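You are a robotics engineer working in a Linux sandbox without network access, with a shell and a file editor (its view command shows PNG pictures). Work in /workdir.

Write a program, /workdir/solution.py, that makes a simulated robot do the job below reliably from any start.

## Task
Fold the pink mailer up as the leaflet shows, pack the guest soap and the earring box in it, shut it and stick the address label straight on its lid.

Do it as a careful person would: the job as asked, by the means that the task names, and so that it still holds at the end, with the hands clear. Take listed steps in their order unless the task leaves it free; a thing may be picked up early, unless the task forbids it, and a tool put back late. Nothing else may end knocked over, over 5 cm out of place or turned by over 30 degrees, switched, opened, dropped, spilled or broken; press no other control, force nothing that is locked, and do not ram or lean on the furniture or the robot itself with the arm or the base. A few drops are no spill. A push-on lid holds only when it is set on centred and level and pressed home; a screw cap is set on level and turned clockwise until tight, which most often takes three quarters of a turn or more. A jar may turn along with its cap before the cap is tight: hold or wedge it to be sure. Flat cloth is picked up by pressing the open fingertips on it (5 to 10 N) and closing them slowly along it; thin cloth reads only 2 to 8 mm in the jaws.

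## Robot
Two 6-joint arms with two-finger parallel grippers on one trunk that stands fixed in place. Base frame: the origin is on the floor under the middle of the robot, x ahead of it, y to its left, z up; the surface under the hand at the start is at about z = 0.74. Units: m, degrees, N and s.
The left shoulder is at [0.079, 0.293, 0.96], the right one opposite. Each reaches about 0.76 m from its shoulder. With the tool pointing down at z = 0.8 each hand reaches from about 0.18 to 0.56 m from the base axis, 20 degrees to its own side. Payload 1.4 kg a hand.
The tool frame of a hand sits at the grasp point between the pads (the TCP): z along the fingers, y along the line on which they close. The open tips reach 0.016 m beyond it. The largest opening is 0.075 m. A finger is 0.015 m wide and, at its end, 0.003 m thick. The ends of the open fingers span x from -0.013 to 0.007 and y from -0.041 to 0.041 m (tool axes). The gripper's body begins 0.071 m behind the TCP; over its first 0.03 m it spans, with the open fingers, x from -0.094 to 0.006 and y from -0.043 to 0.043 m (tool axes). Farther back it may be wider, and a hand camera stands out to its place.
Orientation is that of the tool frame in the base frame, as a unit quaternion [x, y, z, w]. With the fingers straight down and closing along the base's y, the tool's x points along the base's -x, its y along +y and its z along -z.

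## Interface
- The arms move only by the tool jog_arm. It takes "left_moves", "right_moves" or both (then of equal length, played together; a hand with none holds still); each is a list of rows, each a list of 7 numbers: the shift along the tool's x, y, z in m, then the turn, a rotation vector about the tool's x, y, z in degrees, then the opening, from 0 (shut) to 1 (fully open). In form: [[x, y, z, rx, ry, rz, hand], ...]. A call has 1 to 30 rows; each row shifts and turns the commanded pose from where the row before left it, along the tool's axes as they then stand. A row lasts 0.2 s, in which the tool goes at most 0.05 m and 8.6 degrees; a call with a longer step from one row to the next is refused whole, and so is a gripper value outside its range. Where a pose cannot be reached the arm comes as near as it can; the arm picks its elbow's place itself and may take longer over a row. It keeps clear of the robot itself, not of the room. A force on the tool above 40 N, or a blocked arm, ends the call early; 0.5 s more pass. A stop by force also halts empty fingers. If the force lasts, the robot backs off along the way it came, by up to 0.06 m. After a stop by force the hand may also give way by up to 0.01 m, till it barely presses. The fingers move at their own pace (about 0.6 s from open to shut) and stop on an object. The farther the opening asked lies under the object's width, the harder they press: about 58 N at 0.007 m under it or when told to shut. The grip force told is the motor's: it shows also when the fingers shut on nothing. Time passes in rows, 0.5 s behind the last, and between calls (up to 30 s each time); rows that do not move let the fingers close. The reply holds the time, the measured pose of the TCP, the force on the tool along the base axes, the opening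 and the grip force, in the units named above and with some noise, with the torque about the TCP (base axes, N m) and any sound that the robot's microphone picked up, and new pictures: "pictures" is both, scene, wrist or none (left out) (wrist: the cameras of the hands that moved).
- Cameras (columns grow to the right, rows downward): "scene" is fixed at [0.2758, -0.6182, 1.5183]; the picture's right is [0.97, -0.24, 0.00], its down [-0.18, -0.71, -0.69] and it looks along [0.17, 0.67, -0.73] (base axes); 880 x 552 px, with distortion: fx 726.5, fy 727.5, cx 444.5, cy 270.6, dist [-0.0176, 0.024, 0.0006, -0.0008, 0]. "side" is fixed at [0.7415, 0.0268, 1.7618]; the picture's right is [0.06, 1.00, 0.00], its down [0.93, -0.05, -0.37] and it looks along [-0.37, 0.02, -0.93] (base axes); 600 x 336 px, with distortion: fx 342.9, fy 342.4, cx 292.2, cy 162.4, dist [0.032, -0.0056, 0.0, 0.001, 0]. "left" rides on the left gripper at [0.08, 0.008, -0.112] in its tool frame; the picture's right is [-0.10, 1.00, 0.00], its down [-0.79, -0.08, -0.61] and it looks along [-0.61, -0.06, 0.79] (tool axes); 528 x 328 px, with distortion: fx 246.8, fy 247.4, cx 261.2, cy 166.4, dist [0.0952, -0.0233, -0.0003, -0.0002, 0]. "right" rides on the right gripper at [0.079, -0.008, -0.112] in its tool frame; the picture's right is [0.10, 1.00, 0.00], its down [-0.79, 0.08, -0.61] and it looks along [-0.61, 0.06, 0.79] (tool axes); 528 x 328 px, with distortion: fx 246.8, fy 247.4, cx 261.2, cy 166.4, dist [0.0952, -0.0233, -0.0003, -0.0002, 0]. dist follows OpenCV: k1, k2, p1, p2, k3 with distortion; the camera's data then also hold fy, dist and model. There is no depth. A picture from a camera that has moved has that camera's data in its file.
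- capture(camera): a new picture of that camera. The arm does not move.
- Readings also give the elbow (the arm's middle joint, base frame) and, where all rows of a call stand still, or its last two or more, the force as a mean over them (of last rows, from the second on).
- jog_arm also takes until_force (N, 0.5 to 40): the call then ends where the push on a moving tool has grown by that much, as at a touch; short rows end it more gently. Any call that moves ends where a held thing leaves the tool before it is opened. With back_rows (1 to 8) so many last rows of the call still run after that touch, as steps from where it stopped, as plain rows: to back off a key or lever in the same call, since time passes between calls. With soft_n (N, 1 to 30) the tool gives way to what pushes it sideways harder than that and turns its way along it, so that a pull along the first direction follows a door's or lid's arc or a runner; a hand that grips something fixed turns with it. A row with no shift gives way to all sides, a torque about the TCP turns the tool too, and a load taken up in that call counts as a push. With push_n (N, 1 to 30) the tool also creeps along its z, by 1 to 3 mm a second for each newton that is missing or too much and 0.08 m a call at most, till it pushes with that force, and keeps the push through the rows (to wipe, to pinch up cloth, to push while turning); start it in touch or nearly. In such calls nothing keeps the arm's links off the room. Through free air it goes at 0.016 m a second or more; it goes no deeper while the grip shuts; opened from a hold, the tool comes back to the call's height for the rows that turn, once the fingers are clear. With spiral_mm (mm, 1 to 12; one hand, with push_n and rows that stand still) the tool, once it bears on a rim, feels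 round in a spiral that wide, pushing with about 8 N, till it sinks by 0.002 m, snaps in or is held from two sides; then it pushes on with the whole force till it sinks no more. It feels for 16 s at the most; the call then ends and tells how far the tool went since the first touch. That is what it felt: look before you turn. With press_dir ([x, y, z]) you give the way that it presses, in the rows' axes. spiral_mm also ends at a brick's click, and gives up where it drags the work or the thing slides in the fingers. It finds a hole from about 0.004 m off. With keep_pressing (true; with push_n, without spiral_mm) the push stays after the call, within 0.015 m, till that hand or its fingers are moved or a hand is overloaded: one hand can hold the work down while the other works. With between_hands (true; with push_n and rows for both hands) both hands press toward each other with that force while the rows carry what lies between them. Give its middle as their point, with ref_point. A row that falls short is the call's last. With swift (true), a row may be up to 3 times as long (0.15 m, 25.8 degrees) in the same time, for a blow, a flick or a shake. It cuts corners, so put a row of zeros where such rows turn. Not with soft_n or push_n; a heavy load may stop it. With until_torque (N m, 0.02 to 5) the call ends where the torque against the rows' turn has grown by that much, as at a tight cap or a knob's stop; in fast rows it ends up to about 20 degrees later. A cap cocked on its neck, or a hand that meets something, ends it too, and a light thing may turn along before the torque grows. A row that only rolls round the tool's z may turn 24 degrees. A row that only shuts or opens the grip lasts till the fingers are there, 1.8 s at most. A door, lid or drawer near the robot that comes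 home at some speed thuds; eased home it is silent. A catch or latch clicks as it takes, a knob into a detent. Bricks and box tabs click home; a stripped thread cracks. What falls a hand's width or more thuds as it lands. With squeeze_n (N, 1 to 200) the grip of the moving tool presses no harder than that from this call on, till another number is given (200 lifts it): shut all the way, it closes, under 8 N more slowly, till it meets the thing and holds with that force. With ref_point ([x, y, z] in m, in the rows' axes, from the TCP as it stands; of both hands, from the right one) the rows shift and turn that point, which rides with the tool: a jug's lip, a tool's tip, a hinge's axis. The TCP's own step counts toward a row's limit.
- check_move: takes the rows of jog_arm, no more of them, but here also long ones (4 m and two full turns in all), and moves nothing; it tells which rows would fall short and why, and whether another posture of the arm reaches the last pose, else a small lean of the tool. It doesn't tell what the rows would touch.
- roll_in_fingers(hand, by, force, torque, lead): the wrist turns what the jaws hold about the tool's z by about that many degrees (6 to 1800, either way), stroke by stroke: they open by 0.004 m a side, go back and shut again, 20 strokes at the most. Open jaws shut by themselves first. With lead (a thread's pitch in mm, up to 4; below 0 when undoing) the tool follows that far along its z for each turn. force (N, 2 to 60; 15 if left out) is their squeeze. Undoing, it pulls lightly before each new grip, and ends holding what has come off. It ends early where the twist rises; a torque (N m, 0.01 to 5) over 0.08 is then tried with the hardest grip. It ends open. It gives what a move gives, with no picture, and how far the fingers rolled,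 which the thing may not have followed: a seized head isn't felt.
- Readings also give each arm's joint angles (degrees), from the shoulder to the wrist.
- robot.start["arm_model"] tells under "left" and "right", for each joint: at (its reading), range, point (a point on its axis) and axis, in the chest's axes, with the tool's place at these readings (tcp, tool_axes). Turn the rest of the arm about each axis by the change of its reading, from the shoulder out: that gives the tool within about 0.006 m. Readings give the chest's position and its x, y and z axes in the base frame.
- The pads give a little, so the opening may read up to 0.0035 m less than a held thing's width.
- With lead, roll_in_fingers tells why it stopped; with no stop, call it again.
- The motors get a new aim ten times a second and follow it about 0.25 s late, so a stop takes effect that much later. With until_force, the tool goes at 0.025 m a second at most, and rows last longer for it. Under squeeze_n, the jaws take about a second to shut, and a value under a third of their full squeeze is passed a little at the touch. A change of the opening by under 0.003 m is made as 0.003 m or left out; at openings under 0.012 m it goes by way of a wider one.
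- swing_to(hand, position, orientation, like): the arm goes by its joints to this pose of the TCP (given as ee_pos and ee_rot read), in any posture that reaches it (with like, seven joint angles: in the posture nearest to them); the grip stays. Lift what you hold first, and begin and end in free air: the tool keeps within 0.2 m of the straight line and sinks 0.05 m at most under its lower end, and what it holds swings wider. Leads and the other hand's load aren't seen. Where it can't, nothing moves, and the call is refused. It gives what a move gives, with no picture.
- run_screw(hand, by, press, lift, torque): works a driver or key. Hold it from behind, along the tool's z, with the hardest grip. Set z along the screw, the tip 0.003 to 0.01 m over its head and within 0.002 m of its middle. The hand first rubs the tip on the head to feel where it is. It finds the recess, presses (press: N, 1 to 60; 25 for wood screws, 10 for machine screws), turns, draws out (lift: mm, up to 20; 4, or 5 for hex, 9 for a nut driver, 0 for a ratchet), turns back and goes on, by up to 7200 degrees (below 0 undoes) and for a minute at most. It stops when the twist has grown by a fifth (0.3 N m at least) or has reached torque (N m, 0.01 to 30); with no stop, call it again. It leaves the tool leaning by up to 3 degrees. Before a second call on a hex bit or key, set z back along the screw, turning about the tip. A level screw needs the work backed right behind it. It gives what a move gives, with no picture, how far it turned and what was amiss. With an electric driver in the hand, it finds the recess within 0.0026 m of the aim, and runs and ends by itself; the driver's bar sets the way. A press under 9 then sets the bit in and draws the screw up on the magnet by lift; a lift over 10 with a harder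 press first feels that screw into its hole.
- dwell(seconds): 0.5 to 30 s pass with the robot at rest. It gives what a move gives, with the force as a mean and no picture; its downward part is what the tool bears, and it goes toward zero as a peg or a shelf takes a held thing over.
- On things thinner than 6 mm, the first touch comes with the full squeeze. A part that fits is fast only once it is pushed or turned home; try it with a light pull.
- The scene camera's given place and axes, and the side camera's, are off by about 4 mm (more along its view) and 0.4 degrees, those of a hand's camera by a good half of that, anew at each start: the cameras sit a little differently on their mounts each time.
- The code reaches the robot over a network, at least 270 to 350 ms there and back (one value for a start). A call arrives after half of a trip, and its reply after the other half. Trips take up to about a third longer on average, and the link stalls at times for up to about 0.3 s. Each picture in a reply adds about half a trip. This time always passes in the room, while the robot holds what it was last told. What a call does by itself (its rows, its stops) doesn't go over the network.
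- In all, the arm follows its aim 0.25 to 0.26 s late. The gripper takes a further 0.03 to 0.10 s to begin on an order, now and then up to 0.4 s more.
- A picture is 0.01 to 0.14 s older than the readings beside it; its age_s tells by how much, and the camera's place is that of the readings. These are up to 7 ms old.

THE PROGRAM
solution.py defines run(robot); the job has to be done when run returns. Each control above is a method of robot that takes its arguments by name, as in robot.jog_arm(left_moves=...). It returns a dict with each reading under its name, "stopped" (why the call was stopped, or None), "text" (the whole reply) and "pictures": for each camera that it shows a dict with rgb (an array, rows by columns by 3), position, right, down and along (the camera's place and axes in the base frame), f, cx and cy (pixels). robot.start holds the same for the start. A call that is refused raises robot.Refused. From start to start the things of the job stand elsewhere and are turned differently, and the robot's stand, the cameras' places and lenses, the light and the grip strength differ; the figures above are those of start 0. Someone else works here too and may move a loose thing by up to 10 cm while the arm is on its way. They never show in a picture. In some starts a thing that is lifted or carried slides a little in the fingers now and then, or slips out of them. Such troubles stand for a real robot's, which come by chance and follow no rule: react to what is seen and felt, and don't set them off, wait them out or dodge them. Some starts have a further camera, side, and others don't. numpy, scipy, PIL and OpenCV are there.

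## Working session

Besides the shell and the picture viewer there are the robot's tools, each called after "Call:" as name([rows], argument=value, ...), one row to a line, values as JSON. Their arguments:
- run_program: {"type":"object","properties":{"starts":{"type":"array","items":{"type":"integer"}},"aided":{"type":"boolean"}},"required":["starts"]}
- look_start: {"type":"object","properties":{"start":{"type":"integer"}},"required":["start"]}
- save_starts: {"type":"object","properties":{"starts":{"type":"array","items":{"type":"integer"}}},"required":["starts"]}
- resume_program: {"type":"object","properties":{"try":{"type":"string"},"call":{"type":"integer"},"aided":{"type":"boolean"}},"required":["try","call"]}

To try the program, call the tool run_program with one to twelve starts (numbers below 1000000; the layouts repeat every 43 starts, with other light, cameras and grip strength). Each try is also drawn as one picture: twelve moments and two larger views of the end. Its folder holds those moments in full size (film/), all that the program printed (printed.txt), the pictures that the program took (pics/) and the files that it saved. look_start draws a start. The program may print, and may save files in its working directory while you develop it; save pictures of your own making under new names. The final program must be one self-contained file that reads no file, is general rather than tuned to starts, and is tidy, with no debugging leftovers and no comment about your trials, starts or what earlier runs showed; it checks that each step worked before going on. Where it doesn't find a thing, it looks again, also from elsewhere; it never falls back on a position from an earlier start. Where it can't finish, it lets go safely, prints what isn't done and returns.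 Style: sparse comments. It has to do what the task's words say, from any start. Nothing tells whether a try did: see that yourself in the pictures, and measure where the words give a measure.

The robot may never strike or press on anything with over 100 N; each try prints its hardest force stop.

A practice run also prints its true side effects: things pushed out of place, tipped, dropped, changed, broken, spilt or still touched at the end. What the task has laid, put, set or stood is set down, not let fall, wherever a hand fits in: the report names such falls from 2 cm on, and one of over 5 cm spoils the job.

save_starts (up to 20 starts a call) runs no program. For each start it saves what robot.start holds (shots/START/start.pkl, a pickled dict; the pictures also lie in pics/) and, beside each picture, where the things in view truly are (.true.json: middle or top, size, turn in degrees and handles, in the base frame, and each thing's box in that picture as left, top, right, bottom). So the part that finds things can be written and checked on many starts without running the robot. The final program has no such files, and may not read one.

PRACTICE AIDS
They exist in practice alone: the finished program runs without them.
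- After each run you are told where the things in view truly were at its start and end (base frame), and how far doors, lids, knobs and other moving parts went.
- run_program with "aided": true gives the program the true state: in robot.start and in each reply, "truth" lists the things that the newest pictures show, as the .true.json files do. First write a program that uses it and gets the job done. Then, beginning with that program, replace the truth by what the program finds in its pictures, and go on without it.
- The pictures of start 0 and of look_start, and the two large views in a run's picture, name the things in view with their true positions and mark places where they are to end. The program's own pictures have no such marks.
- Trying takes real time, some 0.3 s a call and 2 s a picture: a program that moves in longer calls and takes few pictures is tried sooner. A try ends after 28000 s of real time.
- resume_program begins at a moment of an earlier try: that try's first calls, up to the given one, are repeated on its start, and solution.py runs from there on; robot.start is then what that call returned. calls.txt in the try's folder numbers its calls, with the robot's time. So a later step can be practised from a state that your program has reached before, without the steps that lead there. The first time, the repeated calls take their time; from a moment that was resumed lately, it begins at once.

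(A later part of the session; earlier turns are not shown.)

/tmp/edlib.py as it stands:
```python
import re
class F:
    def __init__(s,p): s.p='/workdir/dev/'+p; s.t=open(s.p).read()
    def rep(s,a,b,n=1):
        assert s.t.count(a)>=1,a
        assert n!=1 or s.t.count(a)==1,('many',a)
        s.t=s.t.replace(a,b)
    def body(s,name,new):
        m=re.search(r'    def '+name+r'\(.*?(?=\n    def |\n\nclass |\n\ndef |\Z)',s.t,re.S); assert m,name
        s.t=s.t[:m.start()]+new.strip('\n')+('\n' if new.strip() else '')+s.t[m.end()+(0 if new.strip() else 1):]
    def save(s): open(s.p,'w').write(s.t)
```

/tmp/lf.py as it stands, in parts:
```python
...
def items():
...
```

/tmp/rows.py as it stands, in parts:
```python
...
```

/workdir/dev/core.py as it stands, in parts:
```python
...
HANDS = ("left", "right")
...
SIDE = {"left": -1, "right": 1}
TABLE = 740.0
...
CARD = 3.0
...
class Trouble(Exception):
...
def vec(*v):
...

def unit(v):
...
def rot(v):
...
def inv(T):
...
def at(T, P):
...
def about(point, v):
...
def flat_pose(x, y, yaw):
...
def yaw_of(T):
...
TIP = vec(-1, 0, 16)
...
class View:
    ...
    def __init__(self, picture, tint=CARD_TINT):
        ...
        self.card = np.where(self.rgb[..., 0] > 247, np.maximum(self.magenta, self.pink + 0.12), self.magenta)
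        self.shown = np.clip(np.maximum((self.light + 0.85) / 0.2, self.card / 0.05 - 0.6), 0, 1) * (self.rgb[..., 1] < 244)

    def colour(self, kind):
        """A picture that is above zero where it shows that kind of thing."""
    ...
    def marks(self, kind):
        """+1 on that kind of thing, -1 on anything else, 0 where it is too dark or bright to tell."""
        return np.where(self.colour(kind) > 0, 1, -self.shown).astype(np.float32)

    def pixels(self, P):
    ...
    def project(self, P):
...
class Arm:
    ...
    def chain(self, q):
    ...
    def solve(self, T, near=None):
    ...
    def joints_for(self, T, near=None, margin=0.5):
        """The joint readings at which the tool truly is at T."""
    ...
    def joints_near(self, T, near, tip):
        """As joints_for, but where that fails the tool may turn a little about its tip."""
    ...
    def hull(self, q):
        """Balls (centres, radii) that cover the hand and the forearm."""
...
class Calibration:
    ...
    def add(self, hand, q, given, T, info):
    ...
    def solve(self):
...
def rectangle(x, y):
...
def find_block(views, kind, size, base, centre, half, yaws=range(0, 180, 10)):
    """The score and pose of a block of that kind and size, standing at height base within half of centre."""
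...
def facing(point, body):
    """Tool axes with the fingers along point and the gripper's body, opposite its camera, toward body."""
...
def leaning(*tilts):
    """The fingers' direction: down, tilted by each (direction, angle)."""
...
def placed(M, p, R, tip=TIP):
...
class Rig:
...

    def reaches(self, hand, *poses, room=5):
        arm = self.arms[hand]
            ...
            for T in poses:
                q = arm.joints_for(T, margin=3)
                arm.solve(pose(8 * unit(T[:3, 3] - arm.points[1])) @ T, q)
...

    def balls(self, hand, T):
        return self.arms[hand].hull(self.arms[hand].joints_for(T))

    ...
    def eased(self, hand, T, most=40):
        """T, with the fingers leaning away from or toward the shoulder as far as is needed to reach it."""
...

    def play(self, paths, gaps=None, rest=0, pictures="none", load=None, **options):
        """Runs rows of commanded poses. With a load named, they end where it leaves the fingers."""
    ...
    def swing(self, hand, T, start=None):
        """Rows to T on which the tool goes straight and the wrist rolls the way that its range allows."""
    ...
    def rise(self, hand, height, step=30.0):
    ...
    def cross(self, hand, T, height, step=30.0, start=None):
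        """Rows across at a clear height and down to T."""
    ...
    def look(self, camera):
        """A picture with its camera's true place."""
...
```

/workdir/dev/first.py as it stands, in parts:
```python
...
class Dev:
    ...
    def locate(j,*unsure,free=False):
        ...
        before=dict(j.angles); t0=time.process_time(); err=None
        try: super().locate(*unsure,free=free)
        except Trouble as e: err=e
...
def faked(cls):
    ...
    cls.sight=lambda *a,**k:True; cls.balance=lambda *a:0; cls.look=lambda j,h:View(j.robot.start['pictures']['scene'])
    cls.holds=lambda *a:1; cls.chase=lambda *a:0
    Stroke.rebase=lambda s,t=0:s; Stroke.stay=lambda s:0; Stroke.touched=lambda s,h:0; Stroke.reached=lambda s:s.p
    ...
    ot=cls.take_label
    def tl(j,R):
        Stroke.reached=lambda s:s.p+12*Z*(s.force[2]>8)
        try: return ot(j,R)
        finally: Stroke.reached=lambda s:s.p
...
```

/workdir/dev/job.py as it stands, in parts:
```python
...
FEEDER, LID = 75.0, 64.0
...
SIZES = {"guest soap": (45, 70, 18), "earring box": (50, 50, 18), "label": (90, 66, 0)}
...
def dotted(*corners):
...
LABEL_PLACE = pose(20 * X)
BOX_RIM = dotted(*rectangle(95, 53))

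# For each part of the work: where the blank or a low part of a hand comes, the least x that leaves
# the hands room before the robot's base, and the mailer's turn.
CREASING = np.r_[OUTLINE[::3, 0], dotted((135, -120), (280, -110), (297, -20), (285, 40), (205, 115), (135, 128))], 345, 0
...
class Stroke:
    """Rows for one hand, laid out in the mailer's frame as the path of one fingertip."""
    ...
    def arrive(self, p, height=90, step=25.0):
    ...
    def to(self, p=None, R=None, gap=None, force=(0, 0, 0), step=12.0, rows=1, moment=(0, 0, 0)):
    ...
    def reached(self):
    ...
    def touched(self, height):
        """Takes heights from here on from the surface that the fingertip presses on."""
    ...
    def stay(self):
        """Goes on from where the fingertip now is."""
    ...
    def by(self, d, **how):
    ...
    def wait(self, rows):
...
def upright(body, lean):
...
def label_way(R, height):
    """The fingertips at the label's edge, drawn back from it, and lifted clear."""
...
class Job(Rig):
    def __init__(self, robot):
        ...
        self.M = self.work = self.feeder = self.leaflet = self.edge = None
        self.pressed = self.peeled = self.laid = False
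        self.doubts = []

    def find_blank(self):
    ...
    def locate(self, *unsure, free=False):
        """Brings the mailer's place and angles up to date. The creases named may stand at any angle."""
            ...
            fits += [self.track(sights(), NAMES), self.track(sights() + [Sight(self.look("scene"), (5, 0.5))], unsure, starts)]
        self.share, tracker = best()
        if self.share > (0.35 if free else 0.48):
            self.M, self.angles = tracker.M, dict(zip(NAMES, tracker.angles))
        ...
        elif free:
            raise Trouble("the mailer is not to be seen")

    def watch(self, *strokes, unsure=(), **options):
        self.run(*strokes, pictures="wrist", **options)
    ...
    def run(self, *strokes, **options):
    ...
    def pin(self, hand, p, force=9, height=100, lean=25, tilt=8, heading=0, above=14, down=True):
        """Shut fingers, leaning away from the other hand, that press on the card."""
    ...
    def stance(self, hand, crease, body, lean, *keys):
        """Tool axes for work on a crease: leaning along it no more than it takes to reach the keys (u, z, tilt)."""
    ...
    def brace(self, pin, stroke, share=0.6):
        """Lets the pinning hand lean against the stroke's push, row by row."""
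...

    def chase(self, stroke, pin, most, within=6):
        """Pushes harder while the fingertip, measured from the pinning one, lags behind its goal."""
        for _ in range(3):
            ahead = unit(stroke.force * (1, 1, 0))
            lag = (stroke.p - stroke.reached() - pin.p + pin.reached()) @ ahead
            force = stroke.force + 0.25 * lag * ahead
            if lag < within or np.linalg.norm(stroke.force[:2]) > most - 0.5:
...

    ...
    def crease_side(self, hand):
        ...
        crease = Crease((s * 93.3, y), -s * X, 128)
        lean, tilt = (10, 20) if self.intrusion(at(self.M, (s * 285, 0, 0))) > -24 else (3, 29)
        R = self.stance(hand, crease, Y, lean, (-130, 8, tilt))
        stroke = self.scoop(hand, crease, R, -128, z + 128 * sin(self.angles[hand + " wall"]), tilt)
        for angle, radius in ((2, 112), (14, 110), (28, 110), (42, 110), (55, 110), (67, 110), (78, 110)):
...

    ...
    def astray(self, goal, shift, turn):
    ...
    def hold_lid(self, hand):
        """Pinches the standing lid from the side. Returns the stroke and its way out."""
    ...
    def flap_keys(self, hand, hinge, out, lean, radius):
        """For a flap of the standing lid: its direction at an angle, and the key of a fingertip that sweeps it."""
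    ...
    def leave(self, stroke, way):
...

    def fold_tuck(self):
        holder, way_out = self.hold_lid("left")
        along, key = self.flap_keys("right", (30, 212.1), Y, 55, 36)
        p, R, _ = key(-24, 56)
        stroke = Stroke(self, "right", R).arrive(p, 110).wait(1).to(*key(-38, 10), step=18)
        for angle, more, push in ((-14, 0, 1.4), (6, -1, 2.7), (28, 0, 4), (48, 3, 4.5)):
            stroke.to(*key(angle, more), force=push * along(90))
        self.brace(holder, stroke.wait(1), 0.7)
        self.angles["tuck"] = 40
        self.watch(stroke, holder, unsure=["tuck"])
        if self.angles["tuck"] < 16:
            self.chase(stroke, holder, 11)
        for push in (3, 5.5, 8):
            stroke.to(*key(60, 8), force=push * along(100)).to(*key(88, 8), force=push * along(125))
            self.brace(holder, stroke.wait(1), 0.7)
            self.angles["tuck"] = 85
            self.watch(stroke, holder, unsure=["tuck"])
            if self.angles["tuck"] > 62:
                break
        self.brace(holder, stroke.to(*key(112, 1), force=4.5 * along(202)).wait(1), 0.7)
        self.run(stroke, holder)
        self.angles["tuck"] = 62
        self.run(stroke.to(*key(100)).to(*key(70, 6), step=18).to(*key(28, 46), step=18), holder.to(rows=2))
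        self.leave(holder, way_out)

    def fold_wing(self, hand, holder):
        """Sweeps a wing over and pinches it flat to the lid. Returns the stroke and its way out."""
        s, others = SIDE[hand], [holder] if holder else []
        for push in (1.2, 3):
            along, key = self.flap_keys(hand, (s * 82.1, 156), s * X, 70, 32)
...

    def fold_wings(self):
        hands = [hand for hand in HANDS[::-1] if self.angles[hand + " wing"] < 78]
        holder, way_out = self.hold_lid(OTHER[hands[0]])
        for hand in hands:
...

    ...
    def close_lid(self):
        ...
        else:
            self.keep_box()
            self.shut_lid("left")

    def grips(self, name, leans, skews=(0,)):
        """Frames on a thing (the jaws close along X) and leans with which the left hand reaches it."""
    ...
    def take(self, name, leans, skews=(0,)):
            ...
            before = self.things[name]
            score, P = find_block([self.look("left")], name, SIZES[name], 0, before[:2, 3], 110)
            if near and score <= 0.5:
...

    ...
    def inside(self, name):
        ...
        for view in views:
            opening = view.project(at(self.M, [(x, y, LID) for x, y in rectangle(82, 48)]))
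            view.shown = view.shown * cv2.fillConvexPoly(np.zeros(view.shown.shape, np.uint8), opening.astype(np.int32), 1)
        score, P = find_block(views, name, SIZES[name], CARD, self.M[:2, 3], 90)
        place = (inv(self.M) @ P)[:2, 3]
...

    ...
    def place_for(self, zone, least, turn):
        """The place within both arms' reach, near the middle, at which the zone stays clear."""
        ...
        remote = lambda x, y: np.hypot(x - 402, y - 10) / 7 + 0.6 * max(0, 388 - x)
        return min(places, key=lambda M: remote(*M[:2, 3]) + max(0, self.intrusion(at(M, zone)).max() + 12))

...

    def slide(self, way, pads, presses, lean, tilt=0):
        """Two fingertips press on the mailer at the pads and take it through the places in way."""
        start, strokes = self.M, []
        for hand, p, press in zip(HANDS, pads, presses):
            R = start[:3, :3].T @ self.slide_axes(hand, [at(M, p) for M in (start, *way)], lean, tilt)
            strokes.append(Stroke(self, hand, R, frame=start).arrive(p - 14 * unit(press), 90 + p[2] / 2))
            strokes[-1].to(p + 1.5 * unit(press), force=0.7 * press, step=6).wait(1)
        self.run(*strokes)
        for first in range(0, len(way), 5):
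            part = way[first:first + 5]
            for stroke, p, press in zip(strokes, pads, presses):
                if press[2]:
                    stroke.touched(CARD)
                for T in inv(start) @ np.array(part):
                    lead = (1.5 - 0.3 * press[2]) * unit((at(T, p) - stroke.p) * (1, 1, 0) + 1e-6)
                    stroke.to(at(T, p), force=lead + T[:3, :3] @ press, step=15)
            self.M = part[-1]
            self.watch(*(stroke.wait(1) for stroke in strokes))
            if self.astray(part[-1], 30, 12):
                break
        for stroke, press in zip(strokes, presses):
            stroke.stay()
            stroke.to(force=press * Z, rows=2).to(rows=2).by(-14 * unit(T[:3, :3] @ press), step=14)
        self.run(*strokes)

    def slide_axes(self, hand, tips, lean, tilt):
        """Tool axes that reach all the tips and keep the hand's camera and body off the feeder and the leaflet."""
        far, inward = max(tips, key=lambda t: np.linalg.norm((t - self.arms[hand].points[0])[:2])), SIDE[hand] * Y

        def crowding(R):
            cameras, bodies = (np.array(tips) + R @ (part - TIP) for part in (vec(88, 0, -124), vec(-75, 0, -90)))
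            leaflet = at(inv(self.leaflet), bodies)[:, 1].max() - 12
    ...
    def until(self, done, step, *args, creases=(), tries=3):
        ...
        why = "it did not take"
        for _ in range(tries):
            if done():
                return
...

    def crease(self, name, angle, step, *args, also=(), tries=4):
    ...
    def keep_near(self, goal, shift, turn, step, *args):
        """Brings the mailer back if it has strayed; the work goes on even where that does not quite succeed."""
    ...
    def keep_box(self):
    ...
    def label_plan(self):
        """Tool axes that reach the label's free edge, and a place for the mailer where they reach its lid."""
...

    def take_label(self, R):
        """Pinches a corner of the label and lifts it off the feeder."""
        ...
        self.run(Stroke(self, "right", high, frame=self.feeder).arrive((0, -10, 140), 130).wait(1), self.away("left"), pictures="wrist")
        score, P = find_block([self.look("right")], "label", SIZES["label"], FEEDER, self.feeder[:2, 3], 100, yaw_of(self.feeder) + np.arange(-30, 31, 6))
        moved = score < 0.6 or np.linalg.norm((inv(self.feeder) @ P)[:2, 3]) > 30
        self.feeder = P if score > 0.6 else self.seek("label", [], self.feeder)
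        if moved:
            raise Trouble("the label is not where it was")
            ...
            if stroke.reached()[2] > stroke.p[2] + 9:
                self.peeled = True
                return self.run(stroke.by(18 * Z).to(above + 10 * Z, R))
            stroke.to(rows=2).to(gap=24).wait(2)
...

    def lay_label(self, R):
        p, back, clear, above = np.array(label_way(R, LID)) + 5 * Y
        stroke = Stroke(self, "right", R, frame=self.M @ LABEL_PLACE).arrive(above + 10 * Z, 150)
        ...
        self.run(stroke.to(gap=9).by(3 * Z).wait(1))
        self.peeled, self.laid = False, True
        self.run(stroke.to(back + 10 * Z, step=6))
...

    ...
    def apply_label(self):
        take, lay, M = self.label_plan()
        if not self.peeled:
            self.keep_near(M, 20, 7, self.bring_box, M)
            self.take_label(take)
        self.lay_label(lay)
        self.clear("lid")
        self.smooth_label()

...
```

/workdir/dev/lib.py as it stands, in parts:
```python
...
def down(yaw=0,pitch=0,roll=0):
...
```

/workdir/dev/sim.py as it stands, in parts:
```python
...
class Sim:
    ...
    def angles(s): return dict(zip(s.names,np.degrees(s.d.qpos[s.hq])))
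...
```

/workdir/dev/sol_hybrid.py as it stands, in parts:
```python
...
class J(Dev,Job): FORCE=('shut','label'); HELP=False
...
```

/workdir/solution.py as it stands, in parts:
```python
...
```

```bash
cd /workdir; cat > /tmp/pf.py <<'E'
import sys; sys.path.insert(0,'/tmp')
from lf import *
def parts(j,P):
    F, L = at(inv(j.feeder), P), at(inv(j.leaflet), P)
    return np.minimum(60 - abs(F[..., 0]), 68 - abs(F[..., 1] - 41)).max(), np.minimum(200 - abs(L[..., 0]), L[..., 1]).max()
for name,j,V,W,T in items():
    j.feeder=T; zone,least,turn=CREASING
    M=j.place_for(*CREASING)
    places = [flat_pose(x, y, turn - 90) for x in range(int(max(least, min(j.edge + 85, 420))), 441, 5) for y in range(-40, 131, 10) if x + 0.8 * y < 505]
    remote = lambda x, y: np.hypot(x - 402, y - 10) / 7 + 0.6 * max(0, 388 - x)
    def cost(M):
        f,l=parts(j,at(M,zone)); return remote(*M[:2,3])+max(0,f+25)+max(0,l+12)
    N=min(places,key=cost)
    print(int(name.split('start')[1])%43,round(j.edge),j.leaflet[:2,3].round(),round(yaw_of(j.leaflet)),M[:2,3],np.round(parts(j,at(M,zone))),N[:2,3],np.round(parts(j,at(N,zone))))
E
OMP_NUM_THREADS=1 python3 /tmp/pf.py | sort -n
```

```text
Traceback (most recent call last):
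  File "/tmp/pf.py", line 8, in <module>
    M=j.place_for(*CREASING)
  File "/workdir/dev/job.py", line 992, in place_for
    places = [flat_pose(x, y, turn - 90) for x in range(int(max(least, min(self.edge + 85, 420))), 441, 5) for y in range(-40, 131, 10) if x + 0.8 * y < 505]
                                                                           ^^^^^^^^^
AttributeError: 'Job' object has no attribute 'edge'
```

```bash
cd /workdir; cat dev/dry.py /tmp/all.sh /tmp/rep.py; ls /tmp/dry* 2>/dev/null | head -5
```

```text
import sys,os; sys.path.insert(0,'/workdir/dev'); sys.path.insert(0,'/workdir')
import solution, harness
for n in sys.argv[1:]:
    os.makedirs(f'/tmp/d_start{n}',exist_ok=True); os.chdir(f'/tmp/d_start{n}')
    f=harness.Fake(int(n),getattr(solution,'RESS',{}).get(int(n))); solution.run(f); print(n,'calls',f.n,'sim time',round(f.r['clock']))
cd /workdir; export OMP_NUM_THREADS=1
for n in "$@"; do python3 dev/dry.py $n > /tmp/dry_$n.txt 2>&1; done
import re,sys
for n in range(43):
    L=open(f'/tmp/d_start{n}/log.txt').read().split('\n'); o=open(f'/tmp/dry_{n}.txt').read().split('\n'); tag={l.split()[0]:l.split()[2] for l in L if re.match(r'\d+ \d+s \S',l)}
    out=[]; seen={}
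    for l in o:
        m=re.match(r"call (\d+) clearance \((-?\d+), '(\w+)', '(\w+)'",l)
        if m: k=tag.get(m.group(1),'?').split(':')[0]; seen[k]=min(seen.get(k,(99,)),(int(m.group(2)),m.group(3)[:9]+m.group(4)[:4]))
        elif l.startswith('SHORT'): seen['SHORT '+tag.get(l.split()[1],'?')]=(0,'')
        elif 'Error' in l: out.append(l[:100])
    out+=[f'{k}{v[0]}{v[1]}' for k,v in seen.items()]+sorted(set(l[8:130] for l in L if l.startswith('TROUBLE')))
    if out or not any('labelled' in l for l in L): print(n,o[-2].split()[-1],*out)
/tmp/dry_0.txt
/tmp/dry_1.txt
/tmp/dry_10.txt
/tmp/dry_11.txt
/tmp/dry_12.txt
```

```bash
cd /workdir; cat > /tmp/pf.py <<'E'
import sys; sys.path.insert(0,'/workdir/dev')
from first import *
def parts(j,P):
    F, L = at(inv(j.feeder), P), at(inv(j.leaflet), P)
    return np.minimum(60 - abs(F[..., 0]), 68 - abs(F[..., 1] - 41)).max(), np.minimum(200 - abs(L[..., 0]), L[..., 1]).max()
real={}
for d in sorted(glob.glob('/workdir/runs/05[79]*')):
    S=pickle.load(open(d+'/states.pkl','rb')); st=pickle.loads(S[max(S)])
    if st.get('edge') and st.get('leaflet') is not None: real[int(d.split('start')[1])%43]=st
for n in range(43):
    S=pickle.load(open(f'/tmp/d_start{n}/states.pkl','rb')); j=Job.__new__(Job); j.__dict__.update(pickle.loads(S[max(S)])); zone,least,turn=CREASING
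    if n in real: j.leaflet,j.edge=real[n]['leaflet'],real[n]['edge']
    M=j.place_for(*CREASING)
    places = [flat_pose(x, y, turn - 90) for x in range(int(max(least, min(j.edge + 85, 420))), 441, 5) for y in range(-40, 131, 10) if x + 0.8 * y < 505]
    remote = lambda x, y: np.hypot(x - 402, y - 10) / 7 + 0.6 * max(0, 388 - x)
    def cost(M):
        f,l=parts(j,at(M,zone)); return remote(*M[:2,3])+max(0,f+25)+max(0,l+12)
    N=min(places,key=cost); f=np.round(parts(j,at(M,zone)))
    if f.max()>-25: print(n,'R'*(n in real),round(j.edge),j.leaflet[:2,3].round(),round(yaw_of(j.leaflet)),M[:2,3],f,N[:2,3],np.round(parts(j,at(N,zone))))
E
OMP_NUM_THREADS=1 python3 /tmp/pf.py
```

```text
0 R 232 [738.  30.] -90 [390.  50.] [-13. -81.] [390.  80.] [-29. -81.]
1  192 [966.  12.] -90 [400.  40.] [ -14. -299.] [405.  60.] [ -25. -294.]
2  192 [630.  18.] -90 [350.  10.] [-48. -13.] [350.  10.] [-48. -13.]
3  192 [726.  36.] -90 [385. 130.] [-12. -74.] [385. 130.] [-12. -74.]
4 R 287 [1008. -132.] -90 [402.  10.] [ -13. -339.] [392.  20.] [ -25. -349.]
5 R 182 [678. 108.] -90 [385. 130.] [-12. -26.] [385. 130.] [-12. -26.]
6 R 277 [774.  12.] -81 [402.  20.] [-16. -94.] [402.  30.] [-25. -92.]
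7 R 237 [708.  40.] -87 [390.  50.] [-15. -48.] [390.  70.] [-25. -47.]
8  182 [642. -84.] -81 [345. -30.] [-33. -13.] [345. -30.] [-33. -13.]
13 R 237 [732. 132.] -90 [390.  10.] [-16. -75.] [390.  30.] [-25. -75.]
14 R 137 [600. -94.] -84 [345. -40.] [ 5. 23.] [345.   0.] [-28.  27.]
15 R 232 [ 661. -106.] -102 [390.  10.] [-56. -16.] [390.  10.] [-56. -16.]
17 R 277 [774. -18.] -90 [392.  90.] [ -14. -115.] [397. 110.] [ -27. -110.]
22 R 192 [672. 122.] -84 [390.  90.] [-14. -13.] [390. 110.] [-26. -11.]
23  202 [678. -78.] -81 [370.  80.] [-11. -10.] [370. 110.] [-27.  -9.]
25  192 [648.  66.] -90 [370.  10.] [-60. -11.] [370.  10.] [-60. -11.]
26  152 [792.  90.] -90 [400.  20.] [ -18. -125.] [400.  30.] [ -27. -125.]
27  187 [972. 132.] -90 [390. 110.] [ -16. -315.] [400. 130.] [ -27. -305.]
28  187 [660. -36.] -90 [380.  10.] [-67. -13.] [380.  10.] [-67. -13.]
29  192 [672. -20.] -96 [395.  60.] [-16. -12.] [390.  70.] [-25. -18.]
30  262 [588.  10.] -87 [347. -10.] [-86.  27.] [347. -10.] [-86.  27.]
31  202 [864. 132.] -90 [400.  10.] [ -16. -197.] [390.  20.] [ -26. -207.]
34  132 [ 708. -104.] -96 [400.  20.] [-13. -48.] [420.  30.] [-26. -29.]
35  202 [678. 124.] -87 [395.  10.] [-12. -19.] [390.  30.] [-26. -23.]
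40  292 [720. 156.] -81 [392.  60.] [-11. -67.] [402.  80.] [-28. -54.]
41 R 237 [720. -48.] -90 [400.  20.] [-19. -53.] [400.  30.] [-26. -53.]
42 R 202 [636.  56.] -93 [355.  30.] [-18. -10.] [355.  50.] [-25. -11.]
```

```bash
cd /workdir; python3 dev/show.py 059_start184 '7-19' | cut -c1-220; cat > /tmp/cp.py <<'E'
import sys; sys.path.insert(0,'/workdir/dev')
from first import *
S=pickle.load(open('/workdir/runs/059_start184/states.pkl','rb')); j=Job.__new__(Job); j.__dict__.update(pickle.loads(S[9])); arm=j.arms['right']
for x in (380,480,560,620):
  out=[]
  for lean in (-16,-8,0,8,16,26,36):
    T=placed(np.eye(4),(x,-250,745),facing(leaning((Y,12),(X,lean)),Y))
    try: q=arm.joints_for(T)
    except Unreachable: out.append('   -   '); continue
    Tt,P,A=arm.chain(q+arm.error); J=np.cross(A,at(Tt,TIP)-P)/1000; C=J.T@np.diag(1/arm.STIFFNESS)@J*1000
    out.append(f'{lean}:{C[2,0]/C[2,2]:.1f}/{1/C[2,2]:.1f}')
  print(x,*out)
E
python3 /tmp/cp.py
```

```text
== 059_start184

7 24s retreat:292 l[30 -203 168] F[0 0 2] w0 r[49 199 168] F[1 1 1] w0 M(-2,-2,1)  | seeF 0.91 0.0s [0 0 0]
## prepare 24s [396.3 -14.7] -177 237.0 [702. -42.]
8 28s slide:1034 l[-108 -73 7] F[6 -3 12] w0 r[55 232 4] F[4 0 24] w0 M(-2,-2,0) 
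9 30s watch:242 l[-126 -10 8] F[3 -4 1] w0 r[169 169 4] F[-2 0 7] w0 M(1,-2,-31) STOP row 5 R at 41 
TROUBLE stopped in row 5 (right hand): the force on the tool passed its limit at 41 N (the readings 
10 33s retreat:292 l[-90 -184 168] F[-1 2 1] w0 r[153 138 164] F[-3 3 0] w0 M(1,-2,-31) 
11 35s settle:856 l[-92 -184 168] F[1 -1 0] w0 r[153 138 164] F[-4 3 1] w0 M(1,-2,-31) 
12 36s settle:856 l[-92 -185 167] F[-3 3 1] w0 r[152 139 165] F[-1 0 -3] w0 M(1,-2,-31)  | seeF 0.92 0.2s [-1  0  0]
17 42s slide:1034 l[-107 -74 6] F[6 -3 11] w0 r[55 232 3] F[5 0 24] w0 M(-1,-1,1) 
18 44s watch:242 l[-126 -11 7] F[1 -4 1] w0 r[179 154 4] F[-2 0 11] w0 M(1,-7,-34) STOP row 6 R at 41 
TROUBLE stopped in row 6 (right hand): the force on the tool passed its limit at 41 N (the readings 
19 47s retreat:292 l[-114 -171 164] F[-1 0 2] w0 M(1,-7,-34) 
380 -16:-1.3/1.7 -8:-0.4/2.6 0:1.4/3.0 8:2.4/2.2 16:2.2/1.4 26:1.8/0.8 36:1.3/0.6
480 -16:-0.9/1.2 -8:-0.2/1.7 0:0.9/1.8 8:1.7/1.5 16:1.8/1.1 26:1.5/0.7 36:1.2/0.5
560    -       -    0:0.7/1.3 8:1.3/1.1 16:1.5/0.8 26:1.4/0.6 36:1.1/0.4
620    -       -       -    8:1.1/0.9 16:1.3/0.7 26:1.2/0.5 36:1.0/0.4
```

```bash
cd /workdir; cp dev/job.py dev/job_ctx22a.py; cp dev/core.py dev/core_ctx22a.py; cat > /tmp/e1.py <<'E'
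import sys; sys.path.insert(0,'/tmp')
from edlib import F
c=F('core.py')
c.rep('''* (self.rgb[..., 1] < 244)
''','''* (self.rgb[..., 1] < 244)
        self.heeded = np.ones(self.shown.shape, np.float32)
''')
c.rep('''        return np.where(self.colour(kind) > 0, 1, -self.shown).astype(np.float32)
''','''        feeder = (kind == "label") & (self.pink - self.red > 0.26) & (self.light < -0.3)
        return np.where(self.colour(kind) > 0, 1, -np.maximum(self.shown, feeder)).astype(np.float32) * self.heeded

    def covered(self, corners):
        """1 inside the picture of a convex shape, 0 round it."""
        return cv2.fillConvexPoly(np.zeros_like(self.heeded), self.project(corners).astype(np.int32), 1)
''')
c.rep('''    def reaches(self, hand, *poses, room=5):''','''    def reaches(self, hand, *poses, room=5, margin=3):''')
c.rep("q = arm.joints_for(T, margin=3)","q = arm.joints_for(T, margin=margin)")
c.rep("return self.arms[hand].hull(self.arms[hand].joints_for(T))","return self.arms[hand].hull(self.arms[hand].joints_near(T, self.arms[hand].guess(T), TIP))")
c.rep('''    def play(self, paths''','''    def plumb(self, hand, T):
        """T, eased so that the tip is under the wrist, where a drag on it neither lifts it nor digs it in."""
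        arm, T = self.arms[hand], self.eased(hand, T)
        tip = at(T, TIP)
        link, outward = tip - arm.chain(arm.solve(T))[1][3], unit((tip - arm.points[0]) * (1, 1, 0))
        return self.eased(hand, about(tip, np.cross(Z, outward) * np.degrees(np.arctan2(link @ outward, -link[2]))) @ T)

    def play(self, paths''')
c.save()
j=F('job.py')
j.rep('''BOX_RIM = dotted(*rectangle(95, 53))
''','''BOX_RIM = dotted(*rectangle(95, 53))
LEAFLET = [(-190, -25, 0), (190, -25, 0), (190, 110, 300), (-190, 110, 300)]
''')
j.rep('''        self.pressed = self.peeled = self.laid = False
        self.doubts = []
''','''        self.pressed = self.laid = False
        self.label_axes, self.attempt, self.doubts = None, 0, []

    def note(self, trouble):
        print(f"trying again: {trouble}")
        return trouble
''')
j.rep('''        self.share, tracker = best()
        if self.share > (0.35 if free else 0.48):''','''        share, tracker = best()
        if share > (0.35 if free else 0.48):''')
j.rep('''            raise Trouble("the mailer is not to be seen")
''','''            raise Trouble("the mailer is not to be seen")
        return share
''')
j.rep('''    def chase(self, stroke, pin, most, within=6):
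        """Pushes harder while the fingertip, measured from the pinning one, lags behind its goal."""
        for _ in range(3):
            ahead = unit(stroke.force * (1, 1, 0))
            lag = (stroke.p - stroke.reached() - pin.p + pin.reached()) @ ahead
''','''    def lag(self, stroke, pin, ahead):
        """How far the fingertip, measured from the pinning one, lags behind its goal."""
        return (stroke.p - stroke.reached() - pin.p + pin.reached()) @ ahead

    def chase(self, stroke, pin, most, within=6):
        for _ in range(3):
            ahead = unit(stroke.force * (1, 1, 0))
            lag = self.lag(stroke, pin, ahead)
''')
j.rep('''        lean, tilt = (10, 20) if self.intrusion(at(self.M, (s * 285, 0, 0))) > -24 else (3, 29)
        R = self.stance(hand, crease, Y, lean, (-130, 8, tilt))
''','''        depth = self.intrusion(at(self.M, [(s * 295, y, 0) for y in (-30, 0, 30)])).max()
        lean, tilt = (10, 20) if depth > -16 else (3, 29)
        R = self.stance(hand, crease, rot(s * Z * 25 * (depth > 0 or self.attempt % 2)) @ Y, lean, (-130, 8, tilt))
''')
j.body('fold_tuck','''
    def fold_tuck(self):
        self.keep_box()
        holder, way_out = self.hold_lid("left")
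        along, key = self.flap_keys("right", (30, 212.1), Y, 55, 37)
        p, R, _ = key(-24, 55)
        push, ahead = 5 if self.angles["tuck"] < 15 else 2.5, along(90)
        stroke = Stroke(self, "right", R).arrive(p, 110).wait(1).to(*key(-38, 9), step=18)
        for angle, more, share in ((-14, -1, 0.3), (6, -2, 0.6), (28, 0, 0.9)):
            stroke.to(*key(angle, more), force=share * push * ahead)
        # The fingertip has to be well out in front of the crease before it goes down.
        for _ in range(4):
            self.brace(holder, stroke.to(*key(44, 4), force=push * ahead, rows=2).wait(1), 0.7)
            self.run(stroke, holder)
            lag = self.lag(stroke, holder, ahead)
            push = np.clip(push + 0.2 * lag, 0, 11)
            if lag < 6:
                break
        for angle, more, share in ((60, 2, 0.8), (74, 1, 0.45), (88, 0, 0.12)):
            stroke.to(*key(angle, more), force=share * push * ahead - (1 - share) * 4 * Z)
        self.brace(holder, stroke.wait(1), 0.7)
        self.run(stroke, holder)
        push = np.clip(0.2 * self.lag(stroke, holder, ahead) - 1.5, -4.5, 0)
        self.brace(holder, stroke.to(*key(114), force=push * ahead - 4 * Z, step=8).wait(2), 0.7)
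        self.run(stroke, holder)
        self.angles["tuck"] = 62
        self.run(stroke.to(*key(100)).to(*key(70, 6), step=18).to(*key(28, 46), step=18), holder.to(rows=2))
        self.leave(holder, way_out)
''')
j.rep('''    def fold_wings(self):
''','''    def fold_wings(self):
        self.keep_box()
''')
j.rep('''        self.keep_box()
        self.crease("tuck", 52, self.fold_tuck, also=["lid", "left wing", "right wing"])
        self.keep_box()
''','''        self.crease("tuck", 52, self.fold_tuck, also=["lid", "left wing", "right wing"], tries=5)
''')
j.rep('''            opening = view.project(at(self.M, [(x, y, LID) for x, y in rectangle(82, 48)]))
            view.shown = view.shown * cv2.fillConvexPoly(np.zeros(view.shown.shape, np.uint8), opening.astype(np.int32), 1)
''','''            view.shown = view.shown * view.covered(at(self.M, [(x, y, LID) for x, y in rectangle(82, 48)]))
''')
j.body('intrusion','''
    def intrusions(self, P):
        """How deep points lie in the feeder, and in the leaflet."""
        F, L = at(inv(self.feeder), P), at(inv(self.leaflet), P)
        return np.minimum(60 - abs(F[..., 0]), 68 - abs(F[..., 1] - 41)), np.minimum(200 - abs(L[..., 0]), L[..., 1])

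    def intrusion(self, P):
        return np.maximum(*self.intrusions(P))
''')
j.rep('''        return min(places, key=lambda M: remote(*M[:2, 3]) + max(0, self.intrusion(at(M, zone)).max() + 12))''',
'''        crowding = lambda M: np.maximum(np.max(self.intrusions(at(M, zone)), 1) + (22, 12), 0).sum()
        return min(places, key=lambda M: remote(*M[:2, 3]) + crowding(M))''')
j.body('slide','''
    def slide(self, way, pads, presses, lean, tilt=0):
        """Two fingertips press on the mailer at the pads and take it through the places in way."""
        start, strokes, stances = self.M, [], []
        for hand, p, press in zip(HANDS, pads, presses):
            ease = self.plumb if press[2] else self.eased
            first, *rest = start[:3, :3].T @ self.slide_axes(hand, [at(M, p) for M in (start, *way)], lean, tilt, ease)
            stances.append(rest)
            strokes.append(Stroke(self, hand, first, frame=start).arrive(p - 14 * unit(press), 90 + p[2] / 2))
            strokes[-1].to(p + 1.5 * unit(press), force=0.7 * press, step=6).wait(1)
        self.run(*strokes)
        for first in range(0, len(way), 5):
            part = way[first:first + 5]
            for stroke, press in zip(strokes, presses):
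                if press[2]:
                    stroke.touched(CARD)
            for k, T in enumerate(inv(start) @ np.array(part), first):
                for stroke, p, press, axes in zip(strokes, pads, presses, stances):
                    lead = (1.5 - 0.3 * press[2]) * unit((at(T, p) - stroke.p) * (1, 1, 0) + 1e-6)
                    stroke.to(at(T, p), axes[k], force=lead + T[:3, :3] @ press, step=15)
                for stroke in strokes:
                    stroke.add(stroke.path[-1:] * (max(len(other.path) for other in strokes) - len(stroke.path)))
            self.M = part[-1]
            self.watch(*(stroke.wait(1) for stroke in strokes))
            if self.astray(part[-1], 30, 12):
                break
        for stroke, press in zip(strokes, presses):
            stroke.stay()
            stroke.to(force=press * Z, rows=2).to(rows=2).by(-14 * unit(T[:3, :3] @ press), step=14)
        self.run(*strokes)
''')
j.body('slide_axes','''
    def slide_axes(self, hand, tips, lean, tilt, ease):
        """Tool axes for each of the tips, which keep the hand's camera and body off the feeder and the leaflet."""
        def crowding(axes):
            cameras, bodies = (np.array(tips) + axes @ (part - TIP) for part in (vec(88, 0, -124), vec(-75, 0, -90)))
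            leaflet = at(inv(self.leaflet), bodies)[:, 1].max() - 12
            return max(-42, leaflet, np.minimum(self.intrusion(cameras), TABLE + FEEDER - cameras[:, 2]).max())

        inward, choices = SIDE[hand] * Y, []
        for share in (0, 1, 3):
            R = facing(leaning((inward, lean), (X, tilt)), inward + share * X)
            choices.append(np.array([ease(hand, placed(np.eye(4), tip + Z * 20, R))[:3, :3] for tip in tips]))
            if crowding(choices[-1]) == -42 or tilt:
                break
        return min(choices, key=crowding)
''')
j.body('seek','''
    def spot(self, name, views, centre, half):
        """The score and pose of a thing on the table or of the label on its feeder."""
        if name != "label":
            return find_block(views, name, SIZES[name], 0, centre, half)
        for view in views:
            view.heeded = 1 - view.covered(at(self.leaflet, LEAFLET))
        return find_block(views, name, SIZES[name], FEEDER, centre, half, range(-138, -41, 6))

    def seek(self, name, views, guess=None):
        """Finds a thing or the label on its side of the table, and looks again from elsewhere till it is sure."""
        hand = "right" if name == "label" else "left"
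        s, best, visited = -SIDE[hand], (0.5, None), []
        spots = [(400, 330), (290, 400), (520, 250), (450, 440), (380, 170)]
        score, guess = self.spot(name, views, (450, s * 290), 250) if views else (0.5, guess)
        while score < 0.72 and spots:
            above = vec(np.clip(guess[0, 3] - 10, 280, 560), np.clip(s * guess[1, 3], 150, 470))
            fresh = score > 0.4 and all(np.linalg.norm(above - spot) > 50 for spot in visited)
            x, y = above if fresh and len(visited) < 6 else spots.pop(0)
            visited.append((x, y))
            y = max(y, (s * self.M[1, 3] + 225) * (self.angles["back"] > 60))
            T = self.eased(hand, placed(flat_pose(x, s * y, -90), (0, 0, 200), upright(Y, 8)))
            self.play({hand: self.rise(hand, TABLE + 130)}, {hand: self.gap[hand]})
            self.play({hand: self.swing(hand, T)}, {hand: 0}, rest=2, pictures="wrist")
            score, guess = self.spot(name, [self.look(hand)], (450, s * 290), 250)
            best = max(best, (score, guess), key=lambda found: found[0])
        if score < 0.72 and best[1] is None:
            raise Trouble(f"the {name} is not to be found")
        return best[1] if visited else guess
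''')
j.rep('''find_block([self.look("left")], name, SIZES[name], 0, before[:2, 3], 110)''','''self.spot(name, [self.look("left")], before[:2, 3], 110)''')
j.rep('''find_block([self.look("right")], "label", SIZES["label"], FEEDER, self.feeder[:2, 3], 100, yaw_of(self.feeder) + np.arange(-30, 31, 6))
        moved = score < 0.6 or np.linalg.norm((inv(self.feeder) @ P)[:2, 3]) > 30
        self.feeder = P if score > 0.6 else self.seek("label", [], self.feeder)
''','''self.spot("label", [self.look("right")], self.feeder[:2, 3], 100)
        moved = score < 0.62 or np.linalg.norm((inv(self.feeder) @ P)[:2, 3]) > 30
        self.feeder = P if score > 0.62 else self.seek("label", [], self.feeder)
''')
j.rep('''        for _ in range(tries):
            if done():''','''        for self.attempt in range(tries):
            if done():''')
j.rep('''self.reaches("right", *poses, room=20) \\''','''self.reaches("right", *poses, room=20, margin=9) \\''')
j.rep('''                self.peeled = True
                return self.run(stroke.by(18 * Z).to(above + 10 * Z, R))''','''                self.label_axes = lay
                return self.run(stroke.by(18 * Z).to(above + 10 * Z, R))''')
j.rep("def take_label(self, R):","def take_label(self, R, lay):")
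j.rep("self.peeled, self.laid = False, True","self.label_axes, self.laid = None, True")
j.rep('''        take, lay, M = self.label_plan()
        if not self.peeled:
            self.keep_near(M, 20, 7, self.bring_box, M)
            self.take_label(take)
        self.lay_label(lay)
''','''        if self.label_axes is None:
            take, lay, M = self.label_plan()
            self.keep_near(M, 20, 7, self.bring_box, M)
            self.take_label(take, lay)
        self.lay_label(self.label_axes)
''')
j.rep("np.array(label_way(R, LID)) + 5 * Y","np.array(label_way(R, LID)) + (4, 2, 0)")
j.save()
d=F('first.py')
d.rep("try: super().locate(*unsure,free=free)","j.share=0\n        try: j.share=super().locate(*unsure,free=free)")
d.rep("def tl(j,R):","def tl(j,*R):"); d.rep("return ot(j,R)","return ot(j,*R)")
d.rep("cls.chase=lambda *a:0","cls.chase=lambda *a:0; cls.lag=lambda *a:0")
d.save()
E
python3 /tmp/e1.py; export OMP_NUM_THREADS=1; time python3 dev/dry.py 12 14 2>&1 | tail -20; python3 dev/show.py 059_start190 '14-30' | cut -c1-260
```

```text
12 calls 172 sim time 543
14 calls 185 sim time 570
== 059_start190

14 40s retreat:292 M(-11,-1,2)  | seeF 0.98 0.0s [1 0 0]
15 44s take:881 l[-243 226 43] F[0 -8 1] w74 M(-11,-1,2)  | find soap 0.55 [ 3 23 -1]
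16 45s take:881 l[-245 194 47] F[-1 -6 1] w74 M(-11,-1,2)  | find soap 0.61 [-19 -75  12]
17 47s take:881 l[-245 289 46] F[0 3 2] w74 M(-11,-1,2)  | find soap 0.36 [ -2 -15  -4]
18 49s seek:1126 l[-244 290 127] F[1 8 0] w74 M(-11,-1,2) 
19 51s seek:1127 l[-229 173 200] F[1 5 2] w0 M(-11,-1,2)  | find soap 0.75 [ -2 -10   2]
20 54s take:881 l[-248 223 47] F[0 -1 2] w75 M(-11,-1,2)  | find soap 0.85 [ -3 -14   0]
21 56s take:893 l[-248 229 11] F[0 -2 2] w75 M(-11,-1,2) 
22 60s take:895 l[-248 232 10] F[1 -6 3] w45 M(-11,-1,2) 
23 62s bear:903 l[-249 230 34] F[1 8 -2] w45 M(-11,-1,2) soap(-246,200,30,102,t1) 
24 64s bear:903 l[-362 43 38] F[1 -1 0] w45 M(-11,-1,2) soap(-351,-32,14,79,t2) STOP row 9 L at 51 
TROUBLE stopped in row 9 (left hand): the force on the tool passed its limit at 51 N (the readings a
25 66s retreat:289 l[-364 45 39] F[1 -3 0] w67 M(-11,-1,2) soap(-356,-7,9,81,t0) 
26 70s retreat:292 M(-11,-1,2) 
27 72s settle:856 l[-194 -62 166] F[0 1 -1] w0 r[206 -11 166] F[0 0 1] w0 M(-11,-1,2) 
28 73s settle:856 l[-194 -63 166] F[0 2 -1] w0 r[205 -11 166] F[0 -1 0] w0 M(-11,-1,2)  | seeF 0.96 0.1s [ 1 -1  0]
real	0m21.964s
user	0m21.777s
sys	0m0.172s
```

```bash
cd /workdir; python3 dev/pics.py 059_start190 15:l 16:l 17:l 19:l 20:l 26:l s=0.8; python3 /tmp/rows.py 059_start190 24 l 1-14; grep -h "find soap\|find box" runs/059*/log.txt | awk '{printf "%s ", $0}' | sed 's/   find//g; s/  */ /g' | cut -c1-3000
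```

```text
err [ 2.2 -1.7  1.4 -3.6  0.7  2. ] before [ 9.7 76.5 27.1 61.  94.9 13.7] [621.3 188.1 774.4] [8.0, -1.7, -1.6] floor 0.0
1 [ 7. 68. 42. 55. 93.  7.] [610.4 215.7 781.7] 0 276 (185, 'leftbody', 'LEAF')
2 [ 4. 61. 56. 48. 90.  0.] [592.2 243.3 784.3] 0 259 (216, 'leftbody', 'LEAF')
3 [ 1. 53. 70. 42. 88. -6.] [566.3 269.3 785.3] 0 234 (222, 'righttip', 'FEEDER')
4 [ -2.  46.  84.  36.  86. -13.] [533.2 292.5 784.6] 0 203 (222, 'righttip', 'FEEDER')
5 [ -5.  38.  98.  30.  83. -19.] [493.6 312.  782.1] 0 164 (222, 'righttip', 'FEEDER')
6 [ -8.  31. 112.  23.  81. -26.] [448.6 326.9 777.9] 0 120 (222, 'righttip', 'FEEDER')
7 [ -8.  32. 112.  21.  81. -26.] [448.6 326.9 767.9] 0 119 (222, 'righttip', 'FEEDER')
8 [ -8.  34. 113.  19.  81. -26.] [448.6 326.9 757.9] 0 119 (222, 'righttip', 'FEEDER')
9 [ -8.  34. 113.  19.  81. -26.] [447.5 326.8 752.3] 0 118 (222, 'righttip', 'FEEDER')
10 [ -8.  35. 113.  18.  81. -26.] [446.4 326.8 746.7] 0 118 (222, 'righttip', 'FEEDER')
11 [ -8.  35. 113.  18.  81. -26.] [446.4 326.8 746.7] 0 118 (222, 'righttip', 'FEEDER')
12 [ -8.  35. 113.  18.  81. -26.] [446.4 326.8 746.7] 0 118 (222, 'righttip', 'FEEDER')
after [ -7.1  30.4 112.2  21.7  81.7 -23.9] [451.5 325.5 778.4] [-1.4, -0.4, 0.5] stopped in row 9 (left hand): the force on the tool passed its limit at 51 N (the readings are from after the stop); the commanded pose is now the measured one
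 soap 0.83 [-3 -2 -2] box 0.76 [ 0 -3 1] box 0.84 [2 3 2] soap 0.12 [ 259 -187 33] soap 0.12 [ 259 -187 33] soap 0.89 [ 0 1 -1] soap 0.68 [-1 -1 -8] box 0.14 [350 283 11] box 0.14 [350 283 11] box 0.80 [3 2 1] box 0.75 [ 6 -3 0] soap 0.85 [ 2 -1 -2] box 0.87 [ 4 -4 1] soap 0.83 [ 2 1 -2] box 0.80 [ 0 12 -1] soap 0.12 [267 287 -22] soap 0.12 [267 287 -22] soap 0.85 [-5 -1 -1] soap 0.71 [-2 -2 -2] box 0.13 [ 72 190 1] box 0.13 [ 72 190 1] box 0.84 [-5 0 1] box 0.85 [-6 0 0] box 0.86 [2 2 2] soap 0.60 [0 3 0] soap 0.85 [0 1 0] box 0.90 [ 1 -1 2] box 0.89 [ 0 -1 1] soap 0.82 [ 4 -16 -4] box 0.85 [ 7 0 -1] soap 0.76 [ 3 -1 0] soap 0.80 [ 3 -2 0] box 0.63 [4 2 1] soap 0.12 [-297 -32 -71] soap 0.12 [-297 -32 -71] soap 0.79 [3 1 1] soap 0.72 [ 9 -2 -4] box 0.13 [-73 269 20] box 0.13 [-73 269 20] box 0.78 [-3 -1 -1] box 0.76 [ 0 -3 -2] soap 0.80 [-1 1 4] box 0.83 [12 6 -1] soap 0.57 [-4 -1 1] soap 0.91 [1 1 1] box 0.84 [ 0 1 -1] box 0.82 [-2 2 -1] soap 0.12 [-222 -180 -71] soap 0.12 [-222 -180 -71] soap 0.63 [6 1 1] soap 0.71 [ 2 -1 -2] box 0.13 [283 59 9] box 0.13 [283 59 9] box 0.77 [-4 -1 -1] box 0.83 [4 2 3] soap 0.65 [ 9 4 10] soap 0.81 [1 3 1] box 0.77 [ 1 -1 -2] box 0.82 [ 0 -1 0] soap 0.13 [ 40 -434 34] soap 0.13 [ 40 -434 34] soap 0.18 [1 3 2] soap 0.18 [2 5 2] soap 0.80 [0 3 0] soap 0.87 [0 1 2] soap 0.71 [-2 -4 0] box 0.13 [-94 387 11] box 0.13 [-94 387 11] box 0.80 [ 0 -3 0] box 0.78 [1 4 3] soap 0.76 [-1 0 4] box 0.80 [ 0 -3 -1] soap 0.86 [ -2 -11 1] soap 0.61 [ 2 16 0] soap 0.63 [-20 -67 -4] soap 0.35 [ -6 -12 3] soap 0.77 [ -6 -11 0] soap 0.55 [ 3 23 -1] soap 0.61 [-19 -75 12] soap 0.36 [ -2 -15 -4] soap 0.75 [ -2 -10 2] soap 0.85 [ -3 -14 0] soap 0.13 [-222 -232 -33] soap 0.13 [ 241 -179 57] soap 0.80 [-1 -2 -1] soap 0.89 [-2 -3 0] box 0.83 [0 0 1] soap 0.13 [-240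 -158 -80] soap 0.13 [-240 -158 -80] soap 0.88 [-1 -3 0] soap 0.75 [ 6 1 -2] box 0.14 [457 -51 10] box 0.14 [457 -51 10] box 0.84 [1 7 0] box 0.72 [ 2 -2 -1] soap 0.64 [-3 0 0] soap 0.92 [-2 0 -1] box 0.69 [2 0 1] box 0.71 [1 0 0] soap 0.13 [ 241 -226 9] soap 0.13 [ 241 -226 9] soap 0.88 [-3 0 -1] soap 0.72 [-4 -2 0] box 0.14 [-446 82 11] box 0.14 [-446 82 11] box 0.76 [2 0 0] box 0.75 [-3 1 2] soap 0.78 [-8 -1 -5] box 0.83 [ 1 3 -4] box 0.87 [-3 1 0] soap 0.13 [ 94 432 28] soap 0.13 [ 94 432 28] soap 0.38 [-2 -3 0] soap 0.93 [-3 -4 1] soap 0.36 [-1 -2 0] soap 0.83 [3 1 0] soap 0.71 [ 4 1 -4] box 0.13 [ 378 -155 -7] box 0.13 [ 378 -155 -7] box 0.71 [-3 1 0] box 0.88 [-1 5 -1] box 0.77 [3 0 4] soap 0.80 [ 0 0 -1] box 0.79 [-1 -3 0] soap 0.90 [1 3 0] box 0.83 [-1 1 -1] soap 0.89 [ 0 3 -1] soap 0.12 [356 92 -70] soap 0.12 [356 92 -70] soap 0.84 [-1 4 0] soap 0.70 [-8 0 -1] box 0.12 [431 85 19] box 0.12 [431 85 19] box 0.75 [-1 1 2] box 0.80 [ 0 -1 4] soap 0.88 [3 1 0] box 0.82 [ 4 -4 -1] soap 0.12 [515 216 -67] soap 0.12 [515 216 -67] soap 0.88 [ 2 5 -1] soap 0.64 [-6 -1 1] box 0.13 [ 404 -203 20] box 0.13 [ 404 -203 20] box 0.81 [ 0 -3 -1] box 0.79 [1 1 1] box 0.82 [ 0 -1 -3] 
```

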